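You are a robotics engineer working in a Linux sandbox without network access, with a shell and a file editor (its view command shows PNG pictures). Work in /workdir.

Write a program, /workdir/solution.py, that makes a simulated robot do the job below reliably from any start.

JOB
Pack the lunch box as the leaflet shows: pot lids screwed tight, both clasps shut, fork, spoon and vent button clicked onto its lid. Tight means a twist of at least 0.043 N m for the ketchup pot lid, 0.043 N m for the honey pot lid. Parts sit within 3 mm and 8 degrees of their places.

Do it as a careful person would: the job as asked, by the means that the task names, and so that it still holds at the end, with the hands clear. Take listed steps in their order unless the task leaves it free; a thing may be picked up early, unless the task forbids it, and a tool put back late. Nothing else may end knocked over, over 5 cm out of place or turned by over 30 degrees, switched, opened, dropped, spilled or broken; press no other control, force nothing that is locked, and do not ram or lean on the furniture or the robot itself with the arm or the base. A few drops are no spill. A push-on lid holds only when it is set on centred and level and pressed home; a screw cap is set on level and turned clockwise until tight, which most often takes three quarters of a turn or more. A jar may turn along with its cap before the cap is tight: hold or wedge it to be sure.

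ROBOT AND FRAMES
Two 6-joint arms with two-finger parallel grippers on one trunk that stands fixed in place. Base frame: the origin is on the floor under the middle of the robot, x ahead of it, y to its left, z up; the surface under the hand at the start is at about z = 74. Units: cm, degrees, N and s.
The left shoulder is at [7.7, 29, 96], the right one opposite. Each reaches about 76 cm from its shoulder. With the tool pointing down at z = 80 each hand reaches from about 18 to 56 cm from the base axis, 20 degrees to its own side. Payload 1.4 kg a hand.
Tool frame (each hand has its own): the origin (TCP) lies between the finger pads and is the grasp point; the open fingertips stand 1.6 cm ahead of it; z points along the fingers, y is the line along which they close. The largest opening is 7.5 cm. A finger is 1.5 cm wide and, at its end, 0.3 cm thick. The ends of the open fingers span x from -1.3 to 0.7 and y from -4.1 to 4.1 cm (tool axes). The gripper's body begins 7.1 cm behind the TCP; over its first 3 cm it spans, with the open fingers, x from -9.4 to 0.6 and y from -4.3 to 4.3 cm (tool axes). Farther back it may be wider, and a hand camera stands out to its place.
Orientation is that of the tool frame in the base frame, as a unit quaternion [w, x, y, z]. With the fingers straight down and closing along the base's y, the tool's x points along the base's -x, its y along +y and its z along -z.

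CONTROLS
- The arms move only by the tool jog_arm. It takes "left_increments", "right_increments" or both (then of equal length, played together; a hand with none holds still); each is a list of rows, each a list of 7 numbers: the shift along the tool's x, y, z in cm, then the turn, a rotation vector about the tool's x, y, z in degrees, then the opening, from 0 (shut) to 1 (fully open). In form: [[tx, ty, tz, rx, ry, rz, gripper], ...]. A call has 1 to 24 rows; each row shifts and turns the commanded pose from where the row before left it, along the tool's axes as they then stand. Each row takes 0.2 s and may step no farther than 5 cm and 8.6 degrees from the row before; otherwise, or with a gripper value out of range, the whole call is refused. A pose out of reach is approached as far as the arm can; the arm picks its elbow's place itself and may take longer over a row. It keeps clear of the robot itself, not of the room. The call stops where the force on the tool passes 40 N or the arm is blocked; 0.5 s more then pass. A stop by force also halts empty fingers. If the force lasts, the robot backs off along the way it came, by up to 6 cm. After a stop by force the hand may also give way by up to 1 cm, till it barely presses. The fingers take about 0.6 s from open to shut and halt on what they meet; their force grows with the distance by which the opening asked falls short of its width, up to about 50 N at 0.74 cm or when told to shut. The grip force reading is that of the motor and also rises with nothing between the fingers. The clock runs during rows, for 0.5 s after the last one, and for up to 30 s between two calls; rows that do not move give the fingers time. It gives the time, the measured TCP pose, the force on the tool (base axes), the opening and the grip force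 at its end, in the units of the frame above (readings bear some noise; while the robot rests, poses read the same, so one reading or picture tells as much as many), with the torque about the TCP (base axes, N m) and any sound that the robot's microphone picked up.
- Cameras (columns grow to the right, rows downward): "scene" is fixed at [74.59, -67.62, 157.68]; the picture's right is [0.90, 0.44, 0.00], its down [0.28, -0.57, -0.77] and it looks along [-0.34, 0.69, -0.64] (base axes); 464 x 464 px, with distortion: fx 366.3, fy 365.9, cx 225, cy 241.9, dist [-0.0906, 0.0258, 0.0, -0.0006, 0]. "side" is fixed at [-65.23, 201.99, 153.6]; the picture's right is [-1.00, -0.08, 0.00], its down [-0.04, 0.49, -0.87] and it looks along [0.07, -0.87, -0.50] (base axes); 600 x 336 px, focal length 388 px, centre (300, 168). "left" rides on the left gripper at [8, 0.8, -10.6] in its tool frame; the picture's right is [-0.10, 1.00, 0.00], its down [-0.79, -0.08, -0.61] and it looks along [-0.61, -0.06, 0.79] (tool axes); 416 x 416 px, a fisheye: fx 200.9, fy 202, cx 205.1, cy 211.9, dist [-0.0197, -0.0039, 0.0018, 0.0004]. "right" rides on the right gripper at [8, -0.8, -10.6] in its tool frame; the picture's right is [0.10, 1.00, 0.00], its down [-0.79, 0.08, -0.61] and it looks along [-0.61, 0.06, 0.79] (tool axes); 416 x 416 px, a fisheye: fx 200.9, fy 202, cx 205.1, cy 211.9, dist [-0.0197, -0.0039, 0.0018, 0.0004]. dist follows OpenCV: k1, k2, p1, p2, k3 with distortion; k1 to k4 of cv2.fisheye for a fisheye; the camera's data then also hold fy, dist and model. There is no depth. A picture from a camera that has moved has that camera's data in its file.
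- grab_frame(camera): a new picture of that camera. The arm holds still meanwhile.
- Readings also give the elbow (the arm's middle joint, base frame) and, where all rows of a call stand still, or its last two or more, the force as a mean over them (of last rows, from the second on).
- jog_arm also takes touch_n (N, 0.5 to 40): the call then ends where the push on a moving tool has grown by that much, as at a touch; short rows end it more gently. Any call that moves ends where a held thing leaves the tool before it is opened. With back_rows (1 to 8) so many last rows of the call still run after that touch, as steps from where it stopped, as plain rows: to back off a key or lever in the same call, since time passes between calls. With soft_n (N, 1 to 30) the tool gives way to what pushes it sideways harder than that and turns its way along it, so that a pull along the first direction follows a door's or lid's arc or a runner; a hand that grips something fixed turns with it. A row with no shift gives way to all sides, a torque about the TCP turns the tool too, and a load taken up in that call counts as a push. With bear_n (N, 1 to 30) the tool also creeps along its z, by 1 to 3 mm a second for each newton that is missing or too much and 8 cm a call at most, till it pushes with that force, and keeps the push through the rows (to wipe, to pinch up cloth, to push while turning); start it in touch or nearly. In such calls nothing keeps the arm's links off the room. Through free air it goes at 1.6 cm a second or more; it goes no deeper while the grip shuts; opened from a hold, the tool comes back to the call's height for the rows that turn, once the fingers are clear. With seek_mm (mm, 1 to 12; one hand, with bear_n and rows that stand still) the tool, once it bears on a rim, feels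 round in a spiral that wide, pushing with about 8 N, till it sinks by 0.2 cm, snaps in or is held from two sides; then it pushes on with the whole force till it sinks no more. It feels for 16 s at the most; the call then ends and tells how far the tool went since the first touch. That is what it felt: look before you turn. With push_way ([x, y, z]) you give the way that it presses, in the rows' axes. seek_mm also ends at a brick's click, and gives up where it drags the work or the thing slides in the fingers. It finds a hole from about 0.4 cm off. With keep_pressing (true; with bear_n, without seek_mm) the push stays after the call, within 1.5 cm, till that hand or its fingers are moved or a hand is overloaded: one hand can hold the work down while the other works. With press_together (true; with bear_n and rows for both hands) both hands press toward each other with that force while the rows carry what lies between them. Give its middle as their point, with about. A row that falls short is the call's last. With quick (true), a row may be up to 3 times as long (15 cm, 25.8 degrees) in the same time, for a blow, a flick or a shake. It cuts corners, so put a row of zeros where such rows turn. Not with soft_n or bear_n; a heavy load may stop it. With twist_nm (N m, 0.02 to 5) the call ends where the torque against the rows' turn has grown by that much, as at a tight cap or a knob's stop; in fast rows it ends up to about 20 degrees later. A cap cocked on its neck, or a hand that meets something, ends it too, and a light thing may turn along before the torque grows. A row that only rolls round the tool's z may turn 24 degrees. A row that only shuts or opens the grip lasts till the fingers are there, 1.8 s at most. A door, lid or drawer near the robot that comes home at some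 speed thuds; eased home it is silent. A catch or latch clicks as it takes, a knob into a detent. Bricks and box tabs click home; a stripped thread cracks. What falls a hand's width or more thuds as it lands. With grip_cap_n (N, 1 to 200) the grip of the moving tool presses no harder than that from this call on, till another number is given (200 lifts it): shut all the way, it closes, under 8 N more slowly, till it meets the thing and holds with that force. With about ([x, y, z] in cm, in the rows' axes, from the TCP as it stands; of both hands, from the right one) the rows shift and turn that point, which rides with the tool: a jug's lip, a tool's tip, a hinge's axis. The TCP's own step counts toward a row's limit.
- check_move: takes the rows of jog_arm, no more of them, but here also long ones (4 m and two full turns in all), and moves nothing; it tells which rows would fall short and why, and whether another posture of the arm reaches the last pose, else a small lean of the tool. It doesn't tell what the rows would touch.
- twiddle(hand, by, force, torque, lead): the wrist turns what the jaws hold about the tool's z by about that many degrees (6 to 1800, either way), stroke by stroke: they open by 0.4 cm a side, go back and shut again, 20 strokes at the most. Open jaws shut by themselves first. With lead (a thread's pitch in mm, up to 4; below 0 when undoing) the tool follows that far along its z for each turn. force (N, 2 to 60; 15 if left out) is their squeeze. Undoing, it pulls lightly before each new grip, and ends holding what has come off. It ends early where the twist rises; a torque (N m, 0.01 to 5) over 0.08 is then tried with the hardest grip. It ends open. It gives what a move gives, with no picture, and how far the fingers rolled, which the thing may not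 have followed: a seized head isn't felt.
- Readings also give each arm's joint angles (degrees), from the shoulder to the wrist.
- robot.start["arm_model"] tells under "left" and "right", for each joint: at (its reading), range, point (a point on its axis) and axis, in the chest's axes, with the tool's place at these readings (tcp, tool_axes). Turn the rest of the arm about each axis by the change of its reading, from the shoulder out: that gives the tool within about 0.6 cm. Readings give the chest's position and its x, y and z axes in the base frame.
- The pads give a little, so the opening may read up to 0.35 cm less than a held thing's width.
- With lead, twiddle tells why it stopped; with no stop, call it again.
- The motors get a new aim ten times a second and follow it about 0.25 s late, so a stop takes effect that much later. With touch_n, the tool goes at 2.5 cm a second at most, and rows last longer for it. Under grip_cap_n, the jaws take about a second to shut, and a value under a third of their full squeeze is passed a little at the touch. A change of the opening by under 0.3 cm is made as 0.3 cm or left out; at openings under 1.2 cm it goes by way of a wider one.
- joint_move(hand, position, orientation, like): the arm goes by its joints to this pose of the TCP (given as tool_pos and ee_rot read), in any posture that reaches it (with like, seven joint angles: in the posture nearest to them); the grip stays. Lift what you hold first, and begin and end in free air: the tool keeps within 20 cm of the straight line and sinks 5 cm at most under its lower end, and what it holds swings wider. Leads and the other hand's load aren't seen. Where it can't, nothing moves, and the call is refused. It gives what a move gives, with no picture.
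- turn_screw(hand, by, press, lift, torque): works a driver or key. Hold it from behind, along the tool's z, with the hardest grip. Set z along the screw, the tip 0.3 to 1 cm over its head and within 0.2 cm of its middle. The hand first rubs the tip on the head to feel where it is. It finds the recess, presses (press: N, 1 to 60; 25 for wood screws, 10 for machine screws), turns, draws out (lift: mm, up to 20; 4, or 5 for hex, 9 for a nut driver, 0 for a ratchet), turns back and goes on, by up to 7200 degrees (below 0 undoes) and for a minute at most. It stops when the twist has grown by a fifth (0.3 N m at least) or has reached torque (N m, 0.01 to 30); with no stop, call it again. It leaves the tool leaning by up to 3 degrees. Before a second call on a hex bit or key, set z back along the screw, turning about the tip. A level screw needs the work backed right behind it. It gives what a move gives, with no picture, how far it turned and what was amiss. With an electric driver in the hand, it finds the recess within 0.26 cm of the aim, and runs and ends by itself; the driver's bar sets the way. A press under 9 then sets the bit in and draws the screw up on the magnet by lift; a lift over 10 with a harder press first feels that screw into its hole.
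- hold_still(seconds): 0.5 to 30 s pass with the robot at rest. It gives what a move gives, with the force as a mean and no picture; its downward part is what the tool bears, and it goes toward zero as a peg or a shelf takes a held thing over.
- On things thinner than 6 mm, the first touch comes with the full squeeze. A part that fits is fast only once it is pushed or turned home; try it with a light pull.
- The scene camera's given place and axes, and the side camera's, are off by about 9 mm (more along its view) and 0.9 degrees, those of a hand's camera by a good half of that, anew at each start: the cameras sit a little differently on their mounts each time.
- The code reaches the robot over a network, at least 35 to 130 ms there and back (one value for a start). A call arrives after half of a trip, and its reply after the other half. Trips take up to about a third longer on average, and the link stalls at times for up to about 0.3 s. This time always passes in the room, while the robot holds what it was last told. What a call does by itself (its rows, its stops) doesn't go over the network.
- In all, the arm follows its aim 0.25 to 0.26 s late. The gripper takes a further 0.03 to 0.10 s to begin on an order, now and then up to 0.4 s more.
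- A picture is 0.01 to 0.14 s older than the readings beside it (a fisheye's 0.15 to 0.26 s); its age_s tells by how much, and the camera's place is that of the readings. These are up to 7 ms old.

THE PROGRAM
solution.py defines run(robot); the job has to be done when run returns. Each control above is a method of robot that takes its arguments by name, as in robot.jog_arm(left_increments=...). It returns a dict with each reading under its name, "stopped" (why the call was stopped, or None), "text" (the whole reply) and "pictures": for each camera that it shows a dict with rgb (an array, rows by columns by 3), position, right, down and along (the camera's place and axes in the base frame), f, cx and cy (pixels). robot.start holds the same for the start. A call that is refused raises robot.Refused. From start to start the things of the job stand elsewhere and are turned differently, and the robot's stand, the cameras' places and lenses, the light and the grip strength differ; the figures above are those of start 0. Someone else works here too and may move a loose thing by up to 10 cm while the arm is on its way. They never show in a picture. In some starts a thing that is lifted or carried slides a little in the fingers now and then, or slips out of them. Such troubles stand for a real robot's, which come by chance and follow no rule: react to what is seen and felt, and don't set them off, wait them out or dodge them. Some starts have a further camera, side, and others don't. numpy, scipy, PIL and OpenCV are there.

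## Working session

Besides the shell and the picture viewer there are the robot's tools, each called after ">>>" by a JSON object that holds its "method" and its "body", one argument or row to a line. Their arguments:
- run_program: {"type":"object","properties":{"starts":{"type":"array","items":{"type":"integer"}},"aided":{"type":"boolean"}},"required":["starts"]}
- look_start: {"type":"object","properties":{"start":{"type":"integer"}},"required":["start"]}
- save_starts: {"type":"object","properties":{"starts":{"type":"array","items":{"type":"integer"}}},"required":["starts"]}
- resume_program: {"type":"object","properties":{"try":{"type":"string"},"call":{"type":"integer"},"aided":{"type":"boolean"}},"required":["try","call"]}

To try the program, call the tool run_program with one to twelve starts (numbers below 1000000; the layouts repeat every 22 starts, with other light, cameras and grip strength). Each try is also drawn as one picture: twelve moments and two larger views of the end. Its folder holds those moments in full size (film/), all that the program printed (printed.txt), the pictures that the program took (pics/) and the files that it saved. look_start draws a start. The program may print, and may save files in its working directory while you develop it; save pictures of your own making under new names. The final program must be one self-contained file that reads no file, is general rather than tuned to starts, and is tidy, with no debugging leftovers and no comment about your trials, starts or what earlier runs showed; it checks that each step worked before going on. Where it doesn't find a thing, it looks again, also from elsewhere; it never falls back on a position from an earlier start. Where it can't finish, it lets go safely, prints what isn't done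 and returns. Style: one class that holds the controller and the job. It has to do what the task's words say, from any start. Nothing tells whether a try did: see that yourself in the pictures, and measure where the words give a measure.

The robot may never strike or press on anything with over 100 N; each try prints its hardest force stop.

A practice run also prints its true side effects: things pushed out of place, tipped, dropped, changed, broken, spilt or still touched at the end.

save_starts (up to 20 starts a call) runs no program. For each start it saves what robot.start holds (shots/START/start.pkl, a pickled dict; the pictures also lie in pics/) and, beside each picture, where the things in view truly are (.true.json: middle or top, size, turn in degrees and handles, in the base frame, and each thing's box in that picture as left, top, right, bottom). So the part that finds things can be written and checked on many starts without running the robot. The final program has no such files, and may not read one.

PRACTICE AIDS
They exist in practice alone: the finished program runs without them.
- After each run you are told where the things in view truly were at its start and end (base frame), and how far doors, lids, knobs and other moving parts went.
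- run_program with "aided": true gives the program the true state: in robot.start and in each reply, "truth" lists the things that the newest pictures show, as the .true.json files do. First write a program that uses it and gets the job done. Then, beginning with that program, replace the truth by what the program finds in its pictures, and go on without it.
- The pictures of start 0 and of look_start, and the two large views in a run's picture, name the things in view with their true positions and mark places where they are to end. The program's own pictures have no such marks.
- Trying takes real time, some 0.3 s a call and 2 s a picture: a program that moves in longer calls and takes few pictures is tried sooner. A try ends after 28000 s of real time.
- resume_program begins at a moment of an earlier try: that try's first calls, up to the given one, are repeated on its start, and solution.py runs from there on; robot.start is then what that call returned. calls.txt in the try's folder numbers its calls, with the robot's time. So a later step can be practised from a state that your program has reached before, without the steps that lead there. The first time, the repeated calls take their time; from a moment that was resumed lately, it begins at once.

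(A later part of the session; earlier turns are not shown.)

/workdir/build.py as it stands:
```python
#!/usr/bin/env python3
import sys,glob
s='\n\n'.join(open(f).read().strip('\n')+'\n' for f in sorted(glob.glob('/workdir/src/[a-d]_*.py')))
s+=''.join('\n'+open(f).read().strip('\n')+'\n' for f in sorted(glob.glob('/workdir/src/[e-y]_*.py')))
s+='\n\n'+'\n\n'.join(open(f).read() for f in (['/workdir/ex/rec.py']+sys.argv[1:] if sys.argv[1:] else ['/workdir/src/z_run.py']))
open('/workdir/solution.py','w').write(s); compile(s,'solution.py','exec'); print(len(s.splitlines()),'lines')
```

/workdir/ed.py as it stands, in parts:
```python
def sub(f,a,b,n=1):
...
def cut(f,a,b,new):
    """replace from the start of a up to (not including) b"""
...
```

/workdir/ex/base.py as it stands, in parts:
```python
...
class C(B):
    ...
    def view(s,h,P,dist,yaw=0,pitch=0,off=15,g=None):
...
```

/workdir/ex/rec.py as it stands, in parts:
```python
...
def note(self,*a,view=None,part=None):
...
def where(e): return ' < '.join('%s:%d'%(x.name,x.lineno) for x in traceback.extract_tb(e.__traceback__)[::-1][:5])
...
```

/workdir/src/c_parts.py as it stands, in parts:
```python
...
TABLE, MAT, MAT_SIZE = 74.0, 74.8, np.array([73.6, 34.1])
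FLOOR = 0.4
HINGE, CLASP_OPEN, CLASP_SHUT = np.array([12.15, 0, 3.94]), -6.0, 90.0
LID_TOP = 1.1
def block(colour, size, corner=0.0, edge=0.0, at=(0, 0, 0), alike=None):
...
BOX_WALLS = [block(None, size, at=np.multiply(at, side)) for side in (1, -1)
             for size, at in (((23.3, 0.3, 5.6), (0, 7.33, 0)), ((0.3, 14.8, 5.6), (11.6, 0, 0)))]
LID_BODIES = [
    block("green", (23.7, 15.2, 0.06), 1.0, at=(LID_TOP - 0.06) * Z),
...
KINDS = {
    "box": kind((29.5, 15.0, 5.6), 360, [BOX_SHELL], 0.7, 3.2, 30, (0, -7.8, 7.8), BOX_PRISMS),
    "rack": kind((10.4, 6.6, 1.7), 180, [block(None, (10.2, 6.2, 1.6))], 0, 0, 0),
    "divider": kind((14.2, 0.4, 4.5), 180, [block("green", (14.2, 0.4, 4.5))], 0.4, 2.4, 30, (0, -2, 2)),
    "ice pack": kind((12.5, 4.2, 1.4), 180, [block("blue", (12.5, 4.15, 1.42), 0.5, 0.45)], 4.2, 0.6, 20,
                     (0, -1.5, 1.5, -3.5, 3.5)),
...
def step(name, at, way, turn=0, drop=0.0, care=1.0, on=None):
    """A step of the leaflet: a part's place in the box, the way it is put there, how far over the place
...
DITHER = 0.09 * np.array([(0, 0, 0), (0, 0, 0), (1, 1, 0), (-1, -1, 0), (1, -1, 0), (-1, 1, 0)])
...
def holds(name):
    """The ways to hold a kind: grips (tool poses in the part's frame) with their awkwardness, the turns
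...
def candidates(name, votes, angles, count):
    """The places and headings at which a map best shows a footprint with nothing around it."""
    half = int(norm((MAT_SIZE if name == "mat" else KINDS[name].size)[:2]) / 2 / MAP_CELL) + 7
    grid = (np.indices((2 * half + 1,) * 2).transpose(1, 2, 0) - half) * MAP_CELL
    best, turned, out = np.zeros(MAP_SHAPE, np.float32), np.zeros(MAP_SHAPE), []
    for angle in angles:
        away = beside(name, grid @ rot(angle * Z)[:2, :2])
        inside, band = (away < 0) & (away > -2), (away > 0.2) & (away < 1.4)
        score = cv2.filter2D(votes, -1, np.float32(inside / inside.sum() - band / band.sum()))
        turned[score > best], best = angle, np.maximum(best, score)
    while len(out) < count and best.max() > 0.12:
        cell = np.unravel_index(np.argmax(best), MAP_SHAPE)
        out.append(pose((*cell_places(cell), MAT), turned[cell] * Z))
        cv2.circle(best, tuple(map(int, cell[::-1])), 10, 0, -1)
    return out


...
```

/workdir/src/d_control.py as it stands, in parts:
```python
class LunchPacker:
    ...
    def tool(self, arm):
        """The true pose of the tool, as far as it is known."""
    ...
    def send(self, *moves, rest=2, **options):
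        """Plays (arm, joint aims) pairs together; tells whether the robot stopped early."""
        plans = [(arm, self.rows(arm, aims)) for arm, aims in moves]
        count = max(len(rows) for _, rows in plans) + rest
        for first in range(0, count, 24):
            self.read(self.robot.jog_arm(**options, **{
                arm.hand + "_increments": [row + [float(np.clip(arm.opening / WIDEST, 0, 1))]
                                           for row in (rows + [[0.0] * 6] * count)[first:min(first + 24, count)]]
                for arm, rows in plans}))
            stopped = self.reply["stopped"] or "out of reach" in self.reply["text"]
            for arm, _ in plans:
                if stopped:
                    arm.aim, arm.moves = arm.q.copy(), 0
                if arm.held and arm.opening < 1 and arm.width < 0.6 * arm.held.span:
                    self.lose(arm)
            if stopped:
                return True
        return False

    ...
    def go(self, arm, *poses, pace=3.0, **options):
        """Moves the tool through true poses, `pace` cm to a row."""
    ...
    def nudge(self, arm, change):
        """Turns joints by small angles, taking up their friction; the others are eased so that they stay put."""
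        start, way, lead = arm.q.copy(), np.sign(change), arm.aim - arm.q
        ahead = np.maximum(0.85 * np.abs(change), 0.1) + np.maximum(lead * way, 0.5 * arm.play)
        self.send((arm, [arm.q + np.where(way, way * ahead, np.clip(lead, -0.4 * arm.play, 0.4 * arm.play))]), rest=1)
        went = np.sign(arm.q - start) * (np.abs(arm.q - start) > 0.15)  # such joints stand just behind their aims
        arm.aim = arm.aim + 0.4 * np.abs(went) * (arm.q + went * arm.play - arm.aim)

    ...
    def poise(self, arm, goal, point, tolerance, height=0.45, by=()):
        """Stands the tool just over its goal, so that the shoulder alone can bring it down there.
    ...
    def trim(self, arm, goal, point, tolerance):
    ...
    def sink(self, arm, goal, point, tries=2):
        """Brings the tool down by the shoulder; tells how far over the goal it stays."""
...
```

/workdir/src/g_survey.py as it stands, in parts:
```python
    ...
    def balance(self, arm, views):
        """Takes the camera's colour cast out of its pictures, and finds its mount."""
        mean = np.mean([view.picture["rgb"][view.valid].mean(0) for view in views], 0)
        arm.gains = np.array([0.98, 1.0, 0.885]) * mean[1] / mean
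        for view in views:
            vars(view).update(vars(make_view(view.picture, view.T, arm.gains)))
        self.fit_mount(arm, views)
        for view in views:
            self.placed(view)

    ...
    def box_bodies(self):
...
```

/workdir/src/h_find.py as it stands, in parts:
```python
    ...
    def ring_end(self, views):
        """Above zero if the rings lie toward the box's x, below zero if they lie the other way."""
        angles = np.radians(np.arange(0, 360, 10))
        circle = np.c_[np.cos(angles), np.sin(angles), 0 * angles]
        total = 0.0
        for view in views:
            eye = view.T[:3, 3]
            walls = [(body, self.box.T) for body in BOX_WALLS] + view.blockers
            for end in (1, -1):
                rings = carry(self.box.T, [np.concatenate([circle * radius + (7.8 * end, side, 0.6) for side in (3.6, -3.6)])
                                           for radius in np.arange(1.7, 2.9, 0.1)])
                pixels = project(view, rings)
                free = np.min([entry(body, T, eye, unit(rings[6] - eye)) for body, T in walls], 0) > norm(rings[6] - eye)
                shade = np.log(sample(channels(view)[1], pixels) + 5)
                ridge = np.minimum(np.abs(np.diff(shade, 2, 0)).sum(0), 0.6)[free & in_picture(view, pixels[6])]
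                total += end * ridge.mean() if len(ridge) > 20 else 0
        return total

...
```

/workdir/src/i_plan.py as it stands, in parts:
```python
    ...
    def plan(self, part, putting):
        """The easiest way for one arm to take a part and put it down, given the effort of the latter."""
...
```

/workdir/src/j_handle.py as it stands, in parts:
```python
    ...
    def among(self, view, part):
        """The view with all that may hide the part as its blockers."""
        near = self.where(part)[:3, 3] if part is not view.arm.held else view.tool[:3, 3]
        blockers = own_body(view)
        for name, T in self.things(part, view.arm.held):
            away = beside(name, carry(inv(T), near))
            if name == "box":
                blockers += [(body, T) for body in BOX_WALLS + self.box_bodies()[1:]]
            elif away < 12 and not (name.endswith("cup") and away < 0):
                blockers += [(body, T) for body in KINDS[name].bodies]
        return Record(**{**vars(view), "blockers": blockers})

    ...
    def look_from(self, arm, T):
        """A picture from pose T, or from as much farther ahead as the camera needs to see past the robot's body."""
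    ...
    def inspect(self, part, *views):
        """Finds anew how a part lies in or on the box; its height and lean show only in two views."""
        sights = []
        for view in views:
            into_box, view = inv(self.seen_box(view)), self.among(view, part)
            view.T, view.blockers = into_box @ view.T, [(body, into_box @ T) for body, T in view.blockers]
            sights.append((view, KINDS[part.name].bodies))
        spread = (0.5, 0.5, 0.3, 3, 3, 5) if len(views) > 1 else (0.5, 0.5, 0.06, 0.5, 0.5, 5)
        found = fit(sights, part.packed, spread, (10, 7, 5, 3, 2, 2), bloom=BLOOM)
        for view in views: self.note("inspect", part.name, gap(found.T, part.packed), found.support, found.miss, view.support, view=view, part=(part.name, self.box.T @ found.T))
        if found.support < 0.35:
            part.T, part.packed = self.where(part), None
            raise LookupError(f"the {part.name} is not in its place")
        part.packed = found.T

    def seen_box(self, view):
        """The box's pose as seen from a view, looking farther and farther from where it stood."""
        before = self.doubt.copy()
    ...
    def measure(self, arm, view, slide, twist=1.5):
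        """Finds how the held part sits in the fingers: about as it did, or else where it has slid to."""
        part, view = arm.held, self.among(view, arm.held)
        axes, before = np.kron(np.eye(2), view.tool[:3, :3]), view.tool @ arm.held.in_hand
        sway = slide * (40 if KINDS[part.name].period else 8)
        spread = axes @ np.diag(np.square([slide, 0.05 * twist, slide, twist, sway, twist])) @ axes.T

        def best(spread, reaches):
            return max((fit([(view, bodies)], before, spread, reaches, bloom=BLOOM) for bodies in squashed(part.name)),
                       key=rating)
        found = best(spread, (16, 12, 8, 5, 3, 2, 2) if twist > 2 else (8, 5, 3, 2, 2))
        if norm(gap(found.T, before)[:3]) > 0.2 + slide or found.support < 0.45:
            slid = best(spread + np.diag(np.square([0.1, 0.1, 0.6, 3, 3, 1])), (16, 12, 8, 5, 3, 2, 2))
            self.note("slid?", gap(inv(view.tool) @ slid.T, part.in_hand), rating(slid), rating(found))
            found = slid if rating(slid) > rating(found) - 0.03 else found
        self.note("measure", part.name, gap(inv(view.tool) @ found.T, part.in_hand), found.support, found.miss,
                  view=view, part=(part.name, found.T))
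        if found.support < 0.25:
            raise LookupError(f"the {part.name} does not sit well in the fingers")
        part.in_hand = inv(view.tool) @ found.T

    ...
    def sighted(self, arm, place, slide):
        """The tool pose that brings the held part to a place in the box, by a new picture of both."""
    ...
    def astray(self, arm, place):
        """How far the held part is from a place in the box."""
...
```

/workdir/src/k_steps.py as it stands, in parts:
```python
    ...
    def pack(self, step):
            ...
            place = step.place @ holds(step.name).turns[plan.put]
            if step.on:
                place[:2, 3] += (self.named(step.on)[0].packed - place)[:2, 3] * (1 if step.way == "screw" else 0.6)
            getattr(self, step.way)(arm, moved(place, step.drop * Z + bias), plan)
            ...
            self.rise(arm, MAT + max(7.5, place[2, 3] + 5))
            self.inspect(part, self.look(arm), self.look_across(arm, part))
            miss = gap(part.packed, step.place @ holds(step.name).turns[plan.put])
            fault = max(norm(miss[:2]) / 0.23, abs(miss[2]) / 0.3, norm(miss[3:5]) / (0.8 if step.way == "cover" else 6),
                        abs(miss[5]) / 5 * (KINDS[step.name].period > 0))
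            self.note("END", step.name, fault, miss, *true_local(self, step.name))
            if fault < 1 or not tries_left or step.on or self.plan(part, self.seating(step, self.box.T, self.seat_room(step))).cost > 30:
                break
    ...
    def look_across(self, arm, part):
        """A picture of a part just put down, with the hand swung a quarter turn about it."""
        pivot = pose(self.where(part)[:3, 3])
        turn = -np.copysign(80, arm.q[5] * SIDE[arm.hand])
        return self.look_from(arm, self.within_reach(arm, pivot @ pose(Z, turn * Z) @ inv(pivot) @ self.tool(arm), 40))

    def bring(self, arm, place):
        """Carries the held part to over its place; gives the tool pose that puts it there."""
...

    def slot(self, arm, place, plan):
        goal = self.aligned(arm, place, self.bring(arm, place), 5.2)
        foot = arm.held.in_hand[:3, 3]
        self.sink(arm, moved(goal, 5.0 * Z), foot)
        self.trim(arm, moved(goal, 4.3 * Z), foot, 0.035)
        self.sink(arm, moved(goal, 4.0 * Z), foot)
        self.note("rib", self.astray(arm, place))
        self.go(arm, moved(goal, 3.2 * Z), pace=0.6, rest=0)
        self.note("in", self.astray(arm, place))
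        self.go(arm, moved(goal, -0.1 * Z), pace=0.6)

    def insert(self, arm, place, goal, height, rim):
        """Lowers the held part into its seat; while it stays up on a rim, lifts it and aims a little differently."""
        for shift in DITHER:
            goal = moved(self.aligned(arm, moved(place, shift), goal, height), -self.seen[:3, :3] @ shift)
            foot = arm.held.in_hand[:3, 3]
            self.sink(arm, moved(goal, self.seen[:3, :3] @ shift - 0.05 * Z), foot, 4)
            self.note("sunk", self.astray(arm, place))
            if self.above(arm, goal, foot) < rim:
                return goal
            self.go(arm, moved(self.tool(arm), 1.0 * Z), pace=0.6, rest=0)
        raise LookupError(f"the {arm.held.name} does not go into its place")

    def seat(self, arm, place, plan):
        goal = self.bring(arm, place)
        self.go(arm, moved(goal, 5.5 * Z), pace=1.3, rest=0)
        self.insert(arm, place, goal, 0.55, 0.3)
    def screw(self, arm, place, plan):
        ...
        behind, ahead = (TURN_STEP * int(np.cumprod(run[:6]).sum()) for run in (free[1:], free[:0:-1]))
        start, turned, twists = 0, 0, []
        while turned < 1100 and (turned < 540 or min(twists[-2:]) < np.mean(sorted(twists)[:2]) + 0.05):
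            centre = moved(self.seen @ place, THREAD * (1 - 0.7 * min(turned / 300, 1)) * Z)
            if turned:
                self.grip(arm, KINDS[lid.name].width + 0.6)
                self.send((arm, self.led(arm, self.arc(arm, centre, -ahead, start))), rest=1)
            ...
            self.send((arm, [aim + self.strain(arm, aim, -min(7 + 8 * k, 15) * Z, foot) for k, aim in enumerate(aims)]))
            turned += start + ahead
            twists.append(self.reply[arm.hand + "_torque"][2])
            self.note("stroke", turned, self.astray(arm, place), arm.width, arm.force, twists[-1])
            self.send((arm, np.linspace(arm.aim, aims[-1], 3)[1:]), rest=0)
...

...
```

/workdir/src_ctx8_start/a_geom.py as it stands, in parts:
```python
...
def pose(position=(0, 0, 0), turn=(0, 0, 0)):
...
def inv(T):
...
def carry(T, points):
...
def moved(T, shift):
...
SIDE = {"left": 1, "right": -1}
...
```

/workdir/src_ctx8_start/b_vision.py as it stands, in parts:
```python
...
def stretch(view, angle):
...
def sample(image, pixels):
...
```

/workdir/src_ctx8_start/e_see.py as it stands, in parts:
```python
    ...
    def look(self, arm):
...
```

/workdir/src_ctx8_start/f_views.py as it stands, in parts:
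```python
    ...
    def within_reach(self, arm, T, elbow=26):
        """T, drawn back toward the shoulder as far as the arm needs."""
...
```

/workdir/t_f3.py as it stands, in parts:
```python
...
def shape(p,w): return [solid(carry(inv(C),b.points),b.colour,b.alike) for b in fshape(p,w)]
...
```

```bash
cd /workdir && cat src/a_geom.py src/b_vision.py; cat ex/rec.py ex/all.py
```

```text
"""Packs the lunch box as its leaflet shows.

Units are cm, degrees and N.  Poses are 4 x 4 matrices in the base frame.
"""
from functools import lru_cache
from types import SimpleNamespace as Record

import cv2
import numpy as np
from scipy.linalg import block_diag
from scipy.optimize import linear_sum_assignment, linprog
from scipy.spatial import ConvexHull
from scipy.spatial.transform import Rotation

# ---------------------------------------------------------------- poses

X, Y, Z = np.eye(3)


def rot(vector):
    """Rotation matrix of a rotation vector in degrees."""
    return cv2.Rodrigues(np.radians(np.asarray(vector, float)))[0]


def rotvec(matrix):
    return np.degrees(Rotation.from_matrix(matrix[:3, :3]).as_rotvec())


def pose(position=(0, 0, 0), turn=(0, 0, 0)):
    out = np.eye(4)
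    out[:3, :3] = rot(turn) if np.ndim(turn) == 1 else turn
    out[:3, 3] = position
    return out


def inv(T):
    return pose(-T[:3, :3].T @ T[:3, 3], T[:3, :3].T)


def carry(T, points):
    return np.asarray(points, float) @ T[:3, :3].T + T[:3, 3]


def nudged(T, step):
    """T shifted by step[:3] and turned about its own origin by step[3:], in base axes."""
    step = np.asarray(step, float)
    return pose(T[:3, 3] + step[:3], rot(step[3:]) @ T[:3, :3])


def moved(T, shift):
    return pose(T[:3, 3] + shift, T[:3, :3])


def gap(A, B):
    """The step that nudges B into A."""
    return np.r_[A[:3, 3] - B[:3, 3], rotvec(A[:3, :3] @ B[:3, :3].T)]


def between(A, B, part):
    return nudged(A, gap(B, A) * part)


def heading(T):
    return np.degrees(np.arctan2(T[1, 0], T[0, 0]))


def lean(T):
    return np.degrees(np.arccos(np.clip(T[2, 2], -1, 1)))


def wrapped(angle, period=360):
    return (angle + period / 2) % period - period / 2


def norm(v):
    return np.linalg.norm(v, axis=-1)


def unit(v):
    return v / np.maximum(norm(v), 1e-9)[..., None]


# ---------------------------------------------------------------- the arms

SIDE = {"left": 1, "right": -1}
DOWN = np.diag([-1.0, 1.0, -1.0])
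WRIST_TO_TCP = np.array([4.4, 0, 16.63])
UPPER_ARM, FOREARM, WRIST_LINK = 26.4, np.array([24.5, 0, 6.0]), 7.4
JOINT_LOW = np.array([-148, -88, 22, -88, 2, -118])
JOINT_HIGH = np.array([173, 118, 175, 88, 178, 118])


def tool_axes(yaw=0.0, pitch=0.0):
    """Fingers down, then swung away from the camera by pitch and turned by yaw."""
    return rot(yaw * Z) @ rot(-pitch * Y) @ DOWN


def chain(hand, q):
    """Place and axis of each joint, and the tool's pose."""
    s = SIDE[hand]
    links = (((6, 30 * s, 96), -s * Z, q[0]), ((2, 0, 0), Y, q[1]),
             (UPPER_ARM * Z, Y, q[2] - 90), (FOREARM, Y, q[3] - 90),
             (-WRIST_LINK * Z, s * X, q[4] - 90), ((0, 0, 0), s * Z, q[5]))
    T, places, axes = np.eye(4), [], []
    for offset, axis, angle in links:
        T = T @ pose(offset, axis * angle)
        places.append(T[:3, 3])
        axes.append(T[:3, :3] @ axis)
    return np.array(places), np.array(axes), T @ pose(DOWN @ WRIST_TO_TCP, DOWN)


def forward(hand, q):
    return chain(hand, q)[2]


def inverse(hand, T):
    """Joint angles of one or many tool poses, elbow up; not a number beyond the arm's length."""
    s = SIDE[hand]
    x, y, z = np.moveaxis(T[..., :3, 3] - T[..., :3, :3] @ WRIST_TO_TCP - (6, 30 * s, 96), -1, 0)
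    swing = np.arctan2(y, x)
    first, second, third = np.moveaxis(T[..., :3, :3] @ DOWN, (-2, -1), (0, 1))
    outward, across = np.cos(swing) * first + np.sin(swing) * second, np.cos(swing) * second - np.sin(swing) * first
    pitch, side = np.arctan2(outward[2], third[2]), -np.arcsin(np.clip(across[2], -1, 1))
    roll = np.arctan2(across[0], across[1])
    out, up = np.hypot(x, y) - 2 + WRIST_LINK * np.sin(pitch), z + WRIST_LINK * np.cos(pitch)
    fore = norm(FOREARM)
    cosine = (out ** 2 + up ** 2 - UPPER_ARM ** 2 - fore ** 2) / (2 * UPPER_ARM * fore)
    bend = np.arccos(np.where(np.abs(cosine) <= 1, cosine, np.nan))
    shoulder = np.arctan2(out, up) - np.arctan2(fore * np.sin(bend), UPPER_ARM + fore * cosine)
    elbow = bend + np.arctan2(FOREARM[2], FOREARM[0])
    return np.degrees(np.stack([-s * swing, shoulder, elbow, pitch - shoulder - elbow + np.pi,
                                np.pi / 2 + s * side, s * roll], -1))


def allowed(q, margin=0.0):
    return ((q > JOINT_LOW + margin) & (q < JOINT_HIGH - margin)).all(-1)


# What sets the true tool apart from the read one, as rows of six: the joints' zero errors, their
# sag per N m, their slack, a nudge of the shoulder and a nudge of the tool.
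ERRORS_MEAN = np.array([[0] * 6, [0, 0.07, 0, 0.4, 0.7, 0], [-0.14, -0.03, 0, -0.02, -0.07, -0.04],
                        [0, 0, 0, 0, -0.55, 0], [0, 0, -0.08, 0.15, -0.5, 0]])
ERRORS_SPREAD = np.array([[0.8, 1.4, 1.4, 1.8, 1.8, 1.8], [0.01, 0.04, 0.08, 0.25, 0.4, 0.1], [0.04] * 6,
                          [0.15, 0.15, 0.15, 0.25, 0.3, 0.05], [0.05, 0.05, 0.08, 0.2, 0.2, 0.1]])
LINK_MASSES = np.array([0, 1.4, 1.0, 0.47, 0.4, 0.7])
JOINT_PLAY = np.array([0.25, 0.7, 0.45, 0.38, 0.42, 0.42])  # how far friction holds a joint behind its aim
STIFFNESS = np.array([1.4, 1.4, 1.4, 0.175, 0.175, 0.175])  # N m per degree
READING_NOISE = np.array([0.012, 0.012, 0.012, 0.04, 0.04, 0.04])


def jacobian(hand, q):
    """How the tool is nudged by one degree of each joint."""
    places, axes, T = chain(hand, q)
    return np.c_[np.cross(np.radians(axes), T[:3, 3] - places), axes].T


def gravity_torques(hand, q):
    places, axes, T = chain(hand, q)
    middles = np.r_[(places[:4] + places[1:5]) / 2, [places[4], carry(T, (-4.4, 0, -10))]]
    beyond = np.triu(np.ones((6, 6))) * LINK_MASSES
    moments = beyond @ middles - beyond.sum(1)[:, None] * places
    return 0.0981 * np.sum(np.cross(moments, -Z) * axes, 1)


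def shoulder_nudge(hand, step):
    shoulder = pose((6, 30 * SIDE[hand], 96))
    return nudged(shoulder, step) @ inv(shoulder)


def true_tool(hand, q, way, errors):
    """Where the tool really is at joint readings q, which were last driven the given way."""
    zero, sag, slack, shoulder, tool = errors
    links = q + zero + sag * gravity_torques(hand, q + zero) + slack * way
    return shoulder_nudge(hand, shoulder) @ forward(hand, links) @ pose(tool[:3], tool[3:])


def rough_joints(hand, T, errors):
    """The joint readings that really bring the tool to one or many poses, leaving sag and slack aside."""
    zero, _, _, shoulder, tool = errors
    return inverse(hand, inv(shoulder_nudge(hand, shoulder)) @ T @ inv(pose(tool[:3], tool[3:]))) - zero


def true_joints(hand, T, errors):
    """The joint readings that really bring the tool to T, leaving the slack aside; None if it is too far."""
    q = rough_joints(hand, T, errors)
    return None if np.isnan(q).any() else q - errors[1] * gravity_torques(hand, q + errors[0])


def shifted_origin(lever):
    """Turns a nudge of a frame into the same motion of a frame that lies `lever` farther on."""
    out = np.eye(6)
    out[:3, 3:] = np.radians(np.cross(np.eye(3), lever).T)
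    return out


def error_slopes(hand, q, way):
    """How the tool is nudged by each of the arm's errors."""
    J, T = jacobian(hand, q), forward(hand, q)
    return np.c_[J, J * gravity_torques(hand, q), J * way,
                 shifted_origin(T[:3, 3] - (6, 30 * SIDE[hand], 96)), np.kron(np.eye(2), T[:3, :3])]
# ---------------------------------------------------------------- solids


def solid(points, colour=None, alike=None):
    """A convex solid: its planes, and its edges with the faces at their sides.

    Solids that are `alike` in colour do not show against each other.
    """
    points = np.asarray(points, float)
    hull = ConvexHull(points)
    faces = np.repeat(np.arange(len(hull.simplices)), 3)
    others = hull.neighbors.ravel()
    ends = np.stack([np.roll(hull.simplices, k, 1).ravel() for k in (1, 2)], 1)
    bent = np.sum(hull.equations[faces, :3] * hull.equations[others, :3], 1) < 1 - 1e-7
    keep = bent & (faces < others)
    middle = (points.min(0) + points.max(0)) / 2
    return Record(points=points[hull.vertices], ends=points[ends[keep]], colour=colour, alike=alike or colour,
                  sides=hull.equations[np.stack([faces[keep], others[keep]], 1)],
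                  planes=np.unique(hull.equations.round(4), axis=0),
                  middle=middle, radius=norm(points - middle).max())


def slab(size, at=(0, 0, 0), corner=0.0, edge=0.0):
    """Points of a block about `at`, with rounded upright corners and rounded rims."""
    half, out = np.array(size) / 2, []
    corner = max(corner, edge)
    for a in np.radians([0, 45, 90] if edge else [0]):
        inset, z = edge * (1 - np.cos(a)), half[2] - edge * (1 - np.sin(a))
        for b in np.radians(np.linspace(0, 90, 5 if corner > 0.3 else 3) if corner else [0]):
            p = half[:2] - corner + (corner - inset) * np.array([np.cos(b), np.sin(b)])
            out += [(i * p[0], j * p[1], k * z) for i in (-1, 1) for j in (-1, 1) for k in (-1, 1)]
    return np.array(out) + at


def lathe(profile, at=(0, 0, 0), stretch=1.0, count=32):
    """Points of a round body from (radius, height) pairs; stretch makes it oval along x."""
    a = np.arange(count) * 2 * np.pi / count
    grow = 2 / (1 + np.cos(np.pi / count))
    return np.concatenate([np.c_[r * grow * stretch * np.cos(a), r * grow * np.sin(a), z + 0 * a]
                           for r, z in profile]) + at


def entry(body, T, origin, directions):
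    """How far along each ray the solid at pose T begins; infinite where it is missed."""
    start = T[:3, :3].T @ (origin - T[:3, 3])
    rays = directions @ T[:3, :3]
    out = np.full(len(rays), np.inf)
    to_middle = body.middle - start
    along = rays @ to_middle
    near = (to_middle @ to_middle - along ** 2 < body.radius ** 2) & (along > -body.radius)
    if near.any():
        slope = rays[near] @ body.planes[:, :3].T
        t = -(body.planes[:, :3] @ start + body.planes[:, 3]) / np.where(slope == 0, 1e-12, slope)
        first = np.where(slope < 0, t, -np.inf).max(1)
        last = np.where(slope >= 0, t, np.inf).min(1)
        out[near] = np.where((first < last) & (last > 0), first, np.inf)
    return out


# ---------------------------------------------------------------- pictures

# Hue, its leeway, and the saturations between which a pixel begins to count.
COLOURS = {"teal": (183, 17, 0.16, 0.36), "green": (122, 32, 0.12, 0.28),
           "blue": (217, 14, 0.18, 0.36), "purple": (268, 24, 0.16, 0.32),
           "pink": (341, 15, 0.2, 0.38), "red": (4, 12, 0.28, 0.5),
           "orange": (21, 9, 0.38, 0.55), "amber": (41, 14, 0.42, 0.62),
           "yellow": (47, 17, 0.26, 0.44), "cream": (50, 13, 0.18, 0.32)}
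BLOOM = 0.4


def make_view(picture, T, gains=(1, 1, 1)):
    """A fisheye picture, taken from camera pose T, with what the fitting needs of it."""
    rgb = picture["rgb"].astype(np.float32) * np.float32(gains)
    rows, columns = np.indices(rgb.shape[:2])
    centre = np.array([picture["cx"], picture["cy"]], float)
    return Record(T=T, f=np.array([picture["f"], picture["fy"]], float), centre=centre,
                  dist=np.array(picture["dist"], float), picture=picture, tints={}, blockers=[],
                  hsv=cv2.cvtColor(cv2.GaussianBlur(rgb, (0, 0), 0.7) / 255, cv2.COLOR_RGB2HSV),
                  mix=cv2.cvtColor(rgb, cv2.COLOR_RGB2YCrCb) * np.float32([0.3, 1, 1]),
                  valid=np.hypot(columns - centre[0], rows - centre[1]) < 1.07 * picture["f"])


def channels(view):
    return cv2.split(cv2.cvtColor(view.hsv, cv2.COLOR_HSV2RGB) * 255)


def stretch(view, angle):
    k, a2 = view.dist, angle ** 2
    return 1 + a2 * (k[0] + a2 * (k[1] + a2 * (k[2] + a2 * k[3])))


def project(view, points):
    local = (points - view.T[:3, 3]) @ view.T[:3, :3]
    off = np.maximum(norm(local[..., :2]), 1e-9)
    angle = np.arctan2(off, local[..., 2])
    return local[..., :2] * (angle * stretch(view, angle) / off)[..., None] * view.f + view.centre


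def sight(view, pixels):
    """Unit directions, in base axes, that the pixels look along."""
    flat = (np.asarray(pixels, float) - view.centre) / view.f
    angle = bent = np.maximum(norm(flat), 1e-9)
    for _ in range(4):
        angle = bent / stretch(view, angle)
    local = np.concatenate([flat * (np.sin(angle) / bent)[..., None], np.cos(angle)[..., None]], -1)
    return local @ view.T[:3, :3].T


def at_height(view, pixels, z):
    way = sight(view, pixels)
    return view.T[:3, 3] + way * ((z - view.T[2, 3]) / np.minimum(way[..., 2], -1e-3))[..., None]


def sample(image, pixels):
    grid = np.ascontiguousarray(pixels, np.float32).reshape(len(pixels), -1, 2)
    out = cv2.remap(image, grid, None, cv2.INTER_LINEAR, borderMode=cv2.BORDER_REPLICATE)
    return out.reshape(pixels.shape[:-1] + image.shape[2:])


def in_picture(view, pixels):
    size = np.array(view.valid.shape[::-1])
    index = np.clip(np.rint(pixels), 0, size - 1).astype(int)
    return view.valid[index[..., 1], index[..., 0]] & ((pixels > 2) & (pixels < size - 3)).all(-1)


def ramp(x, low, high):
    return np.clip((x - low) / (high - low), 0, 1)


def tint(view, colour):
    """How well each pixel has this colour, from 0 to 1."""
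    if colour not in view.tints:
        hue, saturation, value = cv2.split(view.hsv)
        if colour == "dark":
            match = (1 - ramp(value, 0.2, 0.5)) * (1 - ramp(saturation * value, 0.08, 0.2))
        elif colour == "white":
            around = cv2.medianBlur(np.uint8(np.clip(value[::4, ::4], 0, 1) * 255), 25) / np.float32(255)
            around = cv2.resize(around, value.shape[::-1])
            match = ramp(value / (around + 0.02), 1.0, 1.3) * (1 - ramp(saturation, 0.22, 0.36))
        else:
            middle, leeway, low, high = COLOURS[colour]
            match = (1 - ramp(np.abs(wrapped(hue - middle)), 0.8 * leeway, 1.5 * leeway)) \
                * ramp(saturation, low, high) * ramp(saturation * value, 0.03, 0.07)
            if colour in ("yellow", "cream"):  # pale tops burn out
                match = np.minimum(match + ramp(value, 0.88, 0.96) * ramp(tint(view, "white"), 0.15, 0.5), 1)
        view.tints[colour] = np.uint8(match * 255)
    return view.tints[colour] / np.float32(255)


# ---------------------------------------------------------------- maps of the table

MAP_CORNER, MAP_CELL, MAP_SHAPE = np.array([14.0, -66.0]), 0.25, (272, 512)


def cell_places(cells):
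    return MAP_CORNER + MAP_CELL * np.asarray(cells, float)


def unhidden(view):
    """1 where a pixel shows the room, 0 where it shows a known thing in the way."""
    pixels = np.indices(np.array(view.valid.shape) // 4)[::-1].reshape(2, -1).T * 4 + 1.5
    rays = sight(view, pixels)
    hit = np.min([entry(body, T, view.T[:3, 3], rays) for body, T in view.blockers], 0) < np.inf
    hit = cv2.dilate(np.uint8(hit.reshape(len(view.valid) // 4, -1)), np.ones((3, 3)))
    return np.float32(view.valid & (cv2.resize(hit, view.valid.shape[::-1]) == 0))


def mapper(views, z):
    """Gives a function that averages one image of each view over the level plane at z."""
    plane = np.dstack([cell_places(np.indices(MAP_SHAPE).transpose(1, 2, 0)), np.full(MAP_SHAPE, z)])
    layers = []
    for view in views:
        pixels, ray = np.float32(project(view, plane)), plane - view.T[:3, 3]
        layers.append((pixels, np.float32(sample(unhidden(view), pixels) * in_picture(view, pixels)
                                          * (ray[..., 2] / norm(ray) ** 2 * 30) ** 2)))
    total = sum(weight for _, weight in layers) + 0.01
    return lambda image: sum(sample(image(view), pixels) * weight for view, (pixels, weight) in zip(views, layers)) / total


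def largest_patch(mask):
    """Middle, heading, length and breadth of the rectangle around a map's largest patch."""
    count, labels, stats, _ = cv2.connectedComponentsWithStats(np.uint8(mask))
    if count < 2:
        return None
    cells = np.argwhere(labels == 1 + np.argmax(stats[1:, cv2.CC_STAT_AREA]))
    middle, size, angle = cv2.minAreaRect(np.float32(cell_places(cells)))
    return np.array(middle), angle + 90 * (size[1] > size[0]), max(size), min(size)


# ---------------------------------------------------------------- fitting outlines


def outline(view, bodies, T, spacing=2.5, margin=2.0):
    """Points on the bodies' outline that nothing hides, with their pixels and outward normals.

    A body without a colour gives no outline and only hides the others.
    """
    eye = view.T[:3, 3]
    local_eye = T[:3, :3].T @ (eye - T[:3, 3])
    points, outward, owner = [], [], []
    for index, body in enumerate(bodies):
        facing = body.sides[..., :3] @ local_eye + body.sides[..., 3] > 0
        shown = facing[:, 0] != facing[:, 1]
        if not body.colour or not shown.any():
            continue
        ends = body.ends[shown]
        a, b = unit(ends[:, 0] - local_eye), unit(ends[:, 1] - local_eye)
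        normal = unit(np.cross(a, b))
        normal *= np.sign(np.sum(normal * body.sides[shown, :, :3].sum(1), 1))[:, None]
        length = np.r_[0, np.cumsum(norm(a - b))] * view.f[0]
        steps = np.arange(spacing / 2, length[-1], spacing)
        edge = np.searchsorted(length, steps) - 1
        part = (steps - length[edge]) / (length[edge + 1] - length[edge])
        points.append(ends[edge, 0] + part[:, None] * (ends[edge, 1] - ends[edge, 0]))
        outward.append(normal[edge])
        owner.append(np.full(len(edge), index))
    if not points:
        return None
    points, owner = carry(T, np.concatenate(points)), np.concatenate(owner)
    outward = np.concatenate(outward) @ T[:3, :3].T
    pixels, distance = project(view, points), norm(points - eye)
    along = project(view, points + 0.01 * np.cross(outward, unit(points - eye))) - pixels
    normals = unit(along[:, ::-1] * (1, -1))
    normals *= np.sign(np.sum(normals * (project(view, points + 0.01 * outward) - pixels), 1))[:, None]
    keep = in_picture(view, pixels + 3 * normals) & in_picture(view, pixels - 3 * normals)
    if keep.sum() < 3:
        return None
    points, pixels, normals, distance, owner = (v[keep] for v in (points, pixels, normals, distance, owner))
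    outer, inner = sight(view, pixels + margin * normals), sight(view, pixels - margin * normals)
    colours = np.array([body.colour or "" for body in bodies])[owner]
    alike = np.array([body.alike or "" for body in bodies])[owner]
    keep = np.ones(len(points), bool)
    for index, body in enumerate(bodies if len(bodies) > 1 else ()):
        reach = entry(body, T, eye, outer)
        hides = (reach < distance - 0.6) | ((alike == body.alike) & (reach < np.inf))
        keep &= ~(hides & (owner != index))
    for body, place in view.blockers:
        reach = entry(body, place, eye, np.r_[outer, inner]).reshape(2, -1)
        keep &= (reach.min(0) > distance - 0.1) & ((alike != body.alike) | (reach[0] == np.inf))
    if keep.sum() < 3:
        return None
    return Record(points=points[keep], pixels=pixels[keep], normals=normals[keep], colours=colours[keep])


def find_edges(view, line, reach):
    """Where, along each normal, the picture shows the outline, and how clearly."""
    fine = reach <= 3
    step = 0.5 if fine else 1.0
    offsets = np.arange(-reach - 3, reach + 3.01, step)
    grid = line.pixels[:, None] + offsets[:, None] * line.normals[:, None]
    match = np.zeros(grid.shape[:2], np.float32)
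    for colour in set(line.colours):
        match[line.colours == colour] = sample(tint(view, colour), grid[line.colours == colour])
    pad = int(3 / step)
    total = np.cumsum(np.pad(match, ((0, 0), (1, 0))), 1)
    index = np.arange(pad, len(offsets) - pad)
    drop = (total[:, index] - total[:, index - pad] - total[:, index + pad + 1] + total[:, index + 1]) / pad
    mix = sample(view.mix, grid)
    change = mix[:, index - 1] + mix[:, index - 2] - mix[:, index + 1] - mix[:, index + 2]
    score = norm(change)
    score[line.colours == "dark"] = -2 * change[line.colours == "dark", :, 0]
    white = line.colours == "white"  # lighter or darker than what is around it, as the light falls
    score[white] = np.hypot(120 * change[white, :, 0] / (mix[white][:, index, 0] + 8), norm(change[white, :, 1:]))
    drop[white] = np.maximum(drop[white], 0.3 if fine else score[white] / 80)
    score = np.maximum(score if fine else drop, 0) * in_picture(view, grid[:, index])
    best = np.argmax(score * (1 - 0.4 * (offsets[index] / reach) ** 2), 1).clip(1, len(index) - 2)
    rows = np.arange(len(best))
    for _ in range(2):
        best = (best + np.argmax([score[rows, best + k] for k in (-1, 0, 1)], 0) - 1).clip(1, len(index) - 2)
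    before, peak, after = (score[rows, best + k] for k in (-1, 0, 1))
    shift = np.clip(0.5 * (before - after) / np.minimum(before - 2 * peak + after, -1e-6), -1, 1)
    weight = ramp(peak, 4, 16) * ramp(drop[rows, best], -0.05, 0.3) if fine else ramp(peak, 0.1, 0.6)
    return offsets[index][best] + shift * step, weight * (peak >= np.maximum(before, after))


def slopes(view, line, T):
    """How far the outline moves outward, in pixels, with each way of nudging pose T."""
    by_shift = np.stack([np.sum((project(view, line.points + 0.01 * axis) - line.pixels) * line.normals, 1)
                         for axis in (X, Y, Z)], 1) / 0.01
    return np.c_[by_shift, np.radians(np.cross(line.points - T[:3, 3], by_shift))]


def fit(sights, T, spread, reaches=(10, 6, 3, 2, 2), prior=None, bloom=0.01):
    """Moves bodies from pose T until their outline lies on the pictures' edges.

    sights are pairs of a view and the bodies; spread is how far the pose may be from the prior
    (six numbers, or a covariance), and bloom how many pixels too large or small the whole may look.
    The result tells the pose and how much of the outline was met.
    """
    prior = T if prior is None else prior
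    belief = np.linalg.inv(spread) if np.ndim(spread) == 2 else np.diag(1 / np.square(spread))
    out = Record(T=T, cov=np.linalg.inv(belief), support=0.0, count=0, miss=np.inf)
    belief = block_diag(belief, 1 / bloom ** 2)
    for reach in reaches:
        lines = [(view, outline(view, bodies, out.T, 2.5 if reach <= 3 else 4.0)) for view, bodies in sights]
        terms = [(slopes(view, line, out.T), *find_edges(view, line, reach)) for view, line in lines if line]
        if not terms:
            return out
        slope, error, weight = map(np.concatenate, zip(*terms))
        slope, step, off = np.c_[slope, np.ones(len(slope))], np.zeros(7), np.r_[gap(out.T, prior), 0]
        noise = 0.7 if reach <= 3 else 0.4 * reach
        for width in (1.0 * reach, 0.5 * reach, 0.3 * reach, 0.25 * reach):
            trust = weight / (1 + ((error - slope @ step) / max(width, 0.8)) ** 2) ** 2 / noise ** 2
            normal = slope.T @ (slope * trust[:, None]) + belief
            step = np.linalg.solve(normal, slope.T @ (trust * error) - belief @ off)
        left = np.abs(error - slope @ step)
        met = weight * (left < 1.2)
        out = Record(T=nudged(out.T, step[:6]), cov=np.linalg.inv(normal)[:6, :6], support=met.mean(),
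                     count=met.sum(), miss=np.sqrt(met @ left ** 2 / max(met.sum(), 1e-6)))
    return out


def rating(found):
    return found.support * (1.2 - 0.6 * min(found.miss, 1))
import pickle,os,time,traceback
np.set_printoptions(precision=2,suppress=True,linewidth=200)
class Rec:
    """records calls for offline use"""
    def __init__(s,robot): s._r=robot; s.start=robot.start; s.Refused=robot.Refused; s.n=0; s.f=open('calls.pkl','wb'); s.truth=robot.start.get('truth'); pickle.dump(('start',{},robot.start),s.f)
    def __getattr__(s,name):
        def call(**k):
            t=time.time(); r=getattr(s._r,name)(**k); s.n+=1; r['wall']=(t,time.time()-t)
            if r.get('truth'): s.truth=r['truth']
            snd=[l for l in r.get('text','').split('\n') if 'sound' in l.lower() or 'click' in l.lower() or 'thud' in l.lower() or 'out of reach' in l]
            if snd or r.get('stopped'): open('log.txt','a').write('#%d !! %s %s\n'%(s.n,snd,(r.get('stopped') or '')[:110]))
            pickle.dump((name,k,{a:b for a,b in r.items() if a!='pictures'}),s.f); s.f.flush(); return r
        return call
QUIET=[False]
def _fmt(a):
    if isinstance(a,np.ndarray): return '['+' '.join('%.2f'%x if abs(x)<10 else '%.1f'%x for x in a.ravel()).replace(' 0.',' .').replace('-0.','-.')+']'
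    return '%.2f'%a if isinstance(a,(float,np.floating)) else str(a)
def note(self,*a,view=None,part=None):
    line='#%d '%self.robot.n+' '.join(map(_fmt,a))
    open('log.txt','a').write(line+'\n')
    if not QUIET[0]: print(line)
    if view is not None:
        pic=dict(view.picture); pic['rgb']=cv2.imencode('.png',pic['rgb'])[1]
        with open('views.pkl','ab') as f: pickle.dump(dict(n=self.robot.n,line=line,pic=pic,T=view.T,tool=view.tool,width=view.width,gains=view.arm.gains,part=part,things=self.things() if self.mat is not None else None,held=view.held),f)
LunchPacker.note=note
def save(p,tag=''):
    pickle.dump({k:v for k,v in vars(p).items() if k not in('robot','found','reply')},open('state_%d.pkl'%p.robot.n,'wb')); open('log.txt','a').write('#%d SAVED %s\n'%(p.robot.n,tag))
    if not QUIET[0]: print('#%d saved'%p.robot.n,tag)
def load(p,run,n):
    vars(p).update(pickle.load(open('/workdir/runs/%s/state_%d.pkl'%(run,n),'rb'))); p.robot.n=n; [vars(p).pop(k,0) for k in ('screw','click')]
    p.steps=STEPS[len(STEPS)-len(p.steps):]
    for k in p.parts:
        if getattr(k,'step',None): k.step=next(s for s in STEPS if s.name==k.step.name and np.allclose(s.place,k.step.place,atol=.8))
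def true_local(p,name):
    """pose of a thing in the box frame, by the truth"""
    name={'purple cup':'purple','pink cup':'pink','box lid':'box lid'}.get(name,name); tr=p.robot.truth or []; b=[t for t in tr if t['name']=='lunch box']
    if not b: return 'no truth'
    B=pose(np.subtract(b[0]['centre'],(0,0,2.8)),b[0]['yaw']*Z)
    return [np.r_[carry(inv(B),t['centre'])[:2],t['foot_top_z'][0]-B[2,3],wrapped(t['yaw']-b[0]['yaw']),t['tilt']] for t in tr if name in t['name'] and ('lid' in name or 'lid' not in t['name']) and norm(carry(inv(B),t['centre'])[:2])<13]
def where(e): return ' < '.join('%s:%d'%(x.name,x.lineno) for x in traceback.extract_tb(e.__traceback__)[::-1][:5])
def guarded(f):
    def run(robot):
        robot=Rec(robot); p=LunchPacker(robot); t=time.time()
        try: f(p)
        except Exception as e:
            tb=traceback.extract_tb(e.__traceback__); open('log.txt','a').write('#%d EXC %r %s\n'%(robot.n,e,' < '.join('%s:%d'%(x.name,x.lineno) for x in tb[::-1][:6]))); print('EXC',repr(e)[:100])
        import resource; open('log.txt','a').write('wall %.0f cpu %.0f mem %d\n'%(time.time()-t,time.process_time(),resource.getrusage(0).ru_maxrss/1e3))
    return run
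@guarded
def run(p):
    QUIET[0]=True; p.run()
```

```bash
cd /workdir && cp -r src src_ctx9_start && cat > /tmp/p1.py <<'EOF'
from ed import *
# memory
cut('src/b_vision.py','def make_view(','def stretch(','''MIX = np.float32([[0.09, 0.5, -0.169], [0.176, -0.419, -0.331], [0.034, -0.081, 0.5]])  # lightness, redness, blueness


def make_view(picture, T, gains):
    """A fisheye picture, taken from camera pose T, with the gains that take out its colour cast."""
    rows, columns = np.indices(picture["rgb"].shape[:2])
    centre = np.array([picture["cx"], picture["cy"]], float)
    return Record(T=T, f=np.array([picture["f"], picture["fy"]], float), centre=centre,
                  dist=np.array(picture["dist"], float), picture=picture, gains=np.float32(gains), tints={}, blockers=[],
                  valid=np.hypot(columns - centre[0], rows - centre[1]) < 1.07 * picture["f"])


def smoothed(view):
    return cv2.GaussianBlur(view.picture["rgb"] * view.gains, (0, 0), 0.7)


def channels(view):
    return cv2.split(smoothed(view))


''')
sub('src/b_vision.py','BLOOM = 0.4\n\n\nMIX','BLOOM = 0.4\nMIX')
sub('src/b_vision.py','cv2.split(view.hsv)','cv2.split(cv2.cvtColor(smoothed(view) / 255, cv2.COLOR_RGB2HSV))')
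sub('src/b_vision.py','mix = sample(view.mix, grid)','mix = sample(view.picture["rgb"], grid) * view.gains @ MIX')
sub('src/g_survey.py','            vars(view).update(vars(make_view(view.picture, view.T, arm.gains)))\n','            view.gains = np.float32(arm.gains)\n')
# nudge cap, loss
sub('src/d_control.py','np.maximum(lead * way, 0.5 * arm.play)','np.clip(lead * way, 0.5 * arm.play, 2.5 * arm.play)')
sub('src/d_control.py','''                if arm.held and arm.opening < 1 and arm.width < 0.6 * arm.held.span:
''','''                if arm.held and arm.opening < 1 and (arm.width < 0.6 * arm.held.span or "left the tool" in str(stopped)):
''')
cut('src/k_steps.py','    def slot(','    def insert(','''    def slot(self, arm, place, plan):
        """A divider is as long as the box is wide, so it passes the rim askew and is turned square over the ribs."""
        goal = self.bring(arm, place)
        for shift in DITHER:
            foot = arm.held.in_hand[:3, 3]
            self.poise(arm, moved(goal, RIB_TOP * Z), foot, 0.12, 1.6)
            askew = turned(moved(goal, (RIB_TOP + 0.5) * Z), foot, -np.copysign(22, arm.q[5] * SIDE[arm.hand]))
            self.trim(arm, askew, foot, 0.08)
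            self.note("askew", self.astray(arm, place))
            if self.sink(arm, askew, foot) < 0.25:
                self.note("under rim", self.astray(arm, place))
                self.trim(arm, moved(goal, RIB_TOP * Z), foot, 0.07)
                goal, foot = self.sighted(arm, place, 0.03), arm.held.in_hand[:3, 3]
                aim = moved(goal, self.seen[:3, 0] * shift[0])
                self.trim(arm, moved(aim, RIB_TOP * Z), foot, 0.035)
                self.note("aligned", self.astray(arm, place))
                if abs(self.astray(arm, place)[5]) < 1.2 and self.sink(arm, moved(aim, (RIB_TOP - 0.6) * Z), foot, 3) < 0.3:
                    self.note("rib", self.astray(arm, place))
                    self.go(arm, moved(goal, -0.1 * Z), pace=0.7)
                    return
            self.note("stuck", self.astray(arm, place))
            self.go(arm, moved(self.tool(arm), 2.0 * Z), pace=0.7)
            goal = self.sighted(arm, place, 0.12)
        raise LookupError("the divider does not go into its place")

''')
sub('src/k_steps.py','''        pivot = pose(self.where(part)[:3, 3])
        turn = -np.copysign(80, arm.q[5] * SIDE[arm.hand])
        return self.look_from(arm, self.within_reach(arm, pivot @ pose(Z, turn * Z) @ inv(pivot) @ self.tool(arm), 40))
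''','''        T = moved(self.tool(arm), Z)
        T = turned(T, carry(inv(T), self.where(part)[:3, 3]), -np.copysign(80, arm.q[5] * SIDE[arm.hand]))
        return self.look_from(arm, self.within_reach(arm, T, 40))
''')
sub('src/a_geom.py','def gap(A, B):','''def turned(T, point, angle):
    """T turned about the upright line through one of its own points."""
    pivot = pose(carry(T, point))
    return pivot @ pose(turn=angle * Z) @ inv(pivot) @ T


def gap(A, B):''')
sub('src/k_steps.py','''        start, turned, twists = 0, 0, []
        while turned < 1100 and (turned < 540 or''','''        start, wound, twists = 0, 0, []
        while wound < 1100 and (wound < 540 or''')
sub('src/k_steps.py','min(turned / 300, 1)','min(wound / 300, 1)')
sub('src/k_steps.py','            if turned:\n','            if wound:\n')
sub('src/k_steps.py','turned += start + ahead','wound += start + ahead')
sub('src/k_steps.py','"stroke", turned,','"stroke", wound,')
sub('src/h_find.py','channels(view)[1], pixels','channels(view)[1], pixels')
sub('src/c_parts.py','FLOOR = 0.4\n','FLOOR, RIB_TOP = 0.4, 4.3  # the latter over the floor\n')
sub('src/c_parts.py','LID_BODIES = [','''BOX_RIBS = [block(None, (1.15, 0.6, 4.7), at=(x, y, 0)) for x in (-3.9, 3.9) for y in (-6.9, 6.9)]
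LID_BODIES = [''')
sub('src/j_handle.py','for body in BOX_WALLS + self.box_bodies()[1:]]','for body in BOX_WALLS + BOX_RIBS + self.box_bodies()[1:]]')
sub('src/j_handle.py','''        part.packed = found.T

''','''        part.packed = found.T
        return found.support

''')
sub('src/j_handle.py','if found.support < 0.25:\n            raise LookupError(f"the {part.name} does not sit','if found.support < 0.33:\n            raise LookupError(f"the {part.name} does not sit')
sub('src/k_steps.py','''            self.inspect(part, self.look(arm), self.look_across(arm, part))
            miss = gap(part.packed, step.place @ holds(step.name).turns[plan.put])
''','''            support = self.inspect(part, self.look(arm), self.look_across(arm, part))
            miss = gap(part.packed, step.place @ holds(step.name).turns[plan.put])
            if step.way == "slot":  # the walls leave it no play lengthwise
                miss[1], part.packed[1, 3] = 0.4 * miss[1], 0
''')
sub('src/k_steps.py','''(KINDS[step.name].period > 0))
''','''(KINDS[step.name].period > 0), (1 - support) / (0.4 if step.way == "slot" else 0.6))
''')
EOF
python /tmp/p1.py && grep -n "view.hsv\|view.mix\|turned\[" src/*.py; cat lg.py; ./build.py ex/all.py && python -c "import solution"; grep -h "left the tool" runs/037_start0/log.txt | head -2
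```

```text
src/c_parts.py:269:        turned[score > best], best = angle, np.maximum(best, score)
src/c_parts.py:272:        out.append(pose((*cell_places(cell), MAT), turned[cell] * Z))
"""lg.py RUNNO [all]: one line per start with troubles and ends"""
import sys,glob,re
for d in sorted(glob.glob(f'/workdir/runs/{int(sys.argv[1]):03d}_start*'),key=lambda d:int(d.split('start')[1])):
    try: L=open(d+'/log.txt').read().split('\n')
    except OSError: print(d,'no log'); continue
    sv=[l for l in L if 'SAVED' in l]; print('==',d.split('/')[-1],sv[-1] if sv else '',L[-2] if L[-2].startswith('wall') else 'running '+L[-2][:30])
    for l in L:
        m=re.match(r'(#\d+) END (.*?) ([\d.]+) \[(.*?)\](.*)',l)
        if m and float(m[3])>=1 or re.search('TROUBLE|EXC|!!|nobox|missing',l) and 'heard: click' not in l: print('  ',l[:210])
2097 lines
#484 !! [] stopped in row 4 (left hand): the held thing left the tool; the commanded pose is now the measured one
```

```bash
cd /workdir && sed -i 's/best, turned, out = /best, headings, out = /; s/turned\[score > best\]/headings[score > best]/; s/turned\[cell\]/headings[cell]/' src/c_parts.py && ./build.py ex/all.py && python -c "import solution"
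```

```text
2097 lines
```

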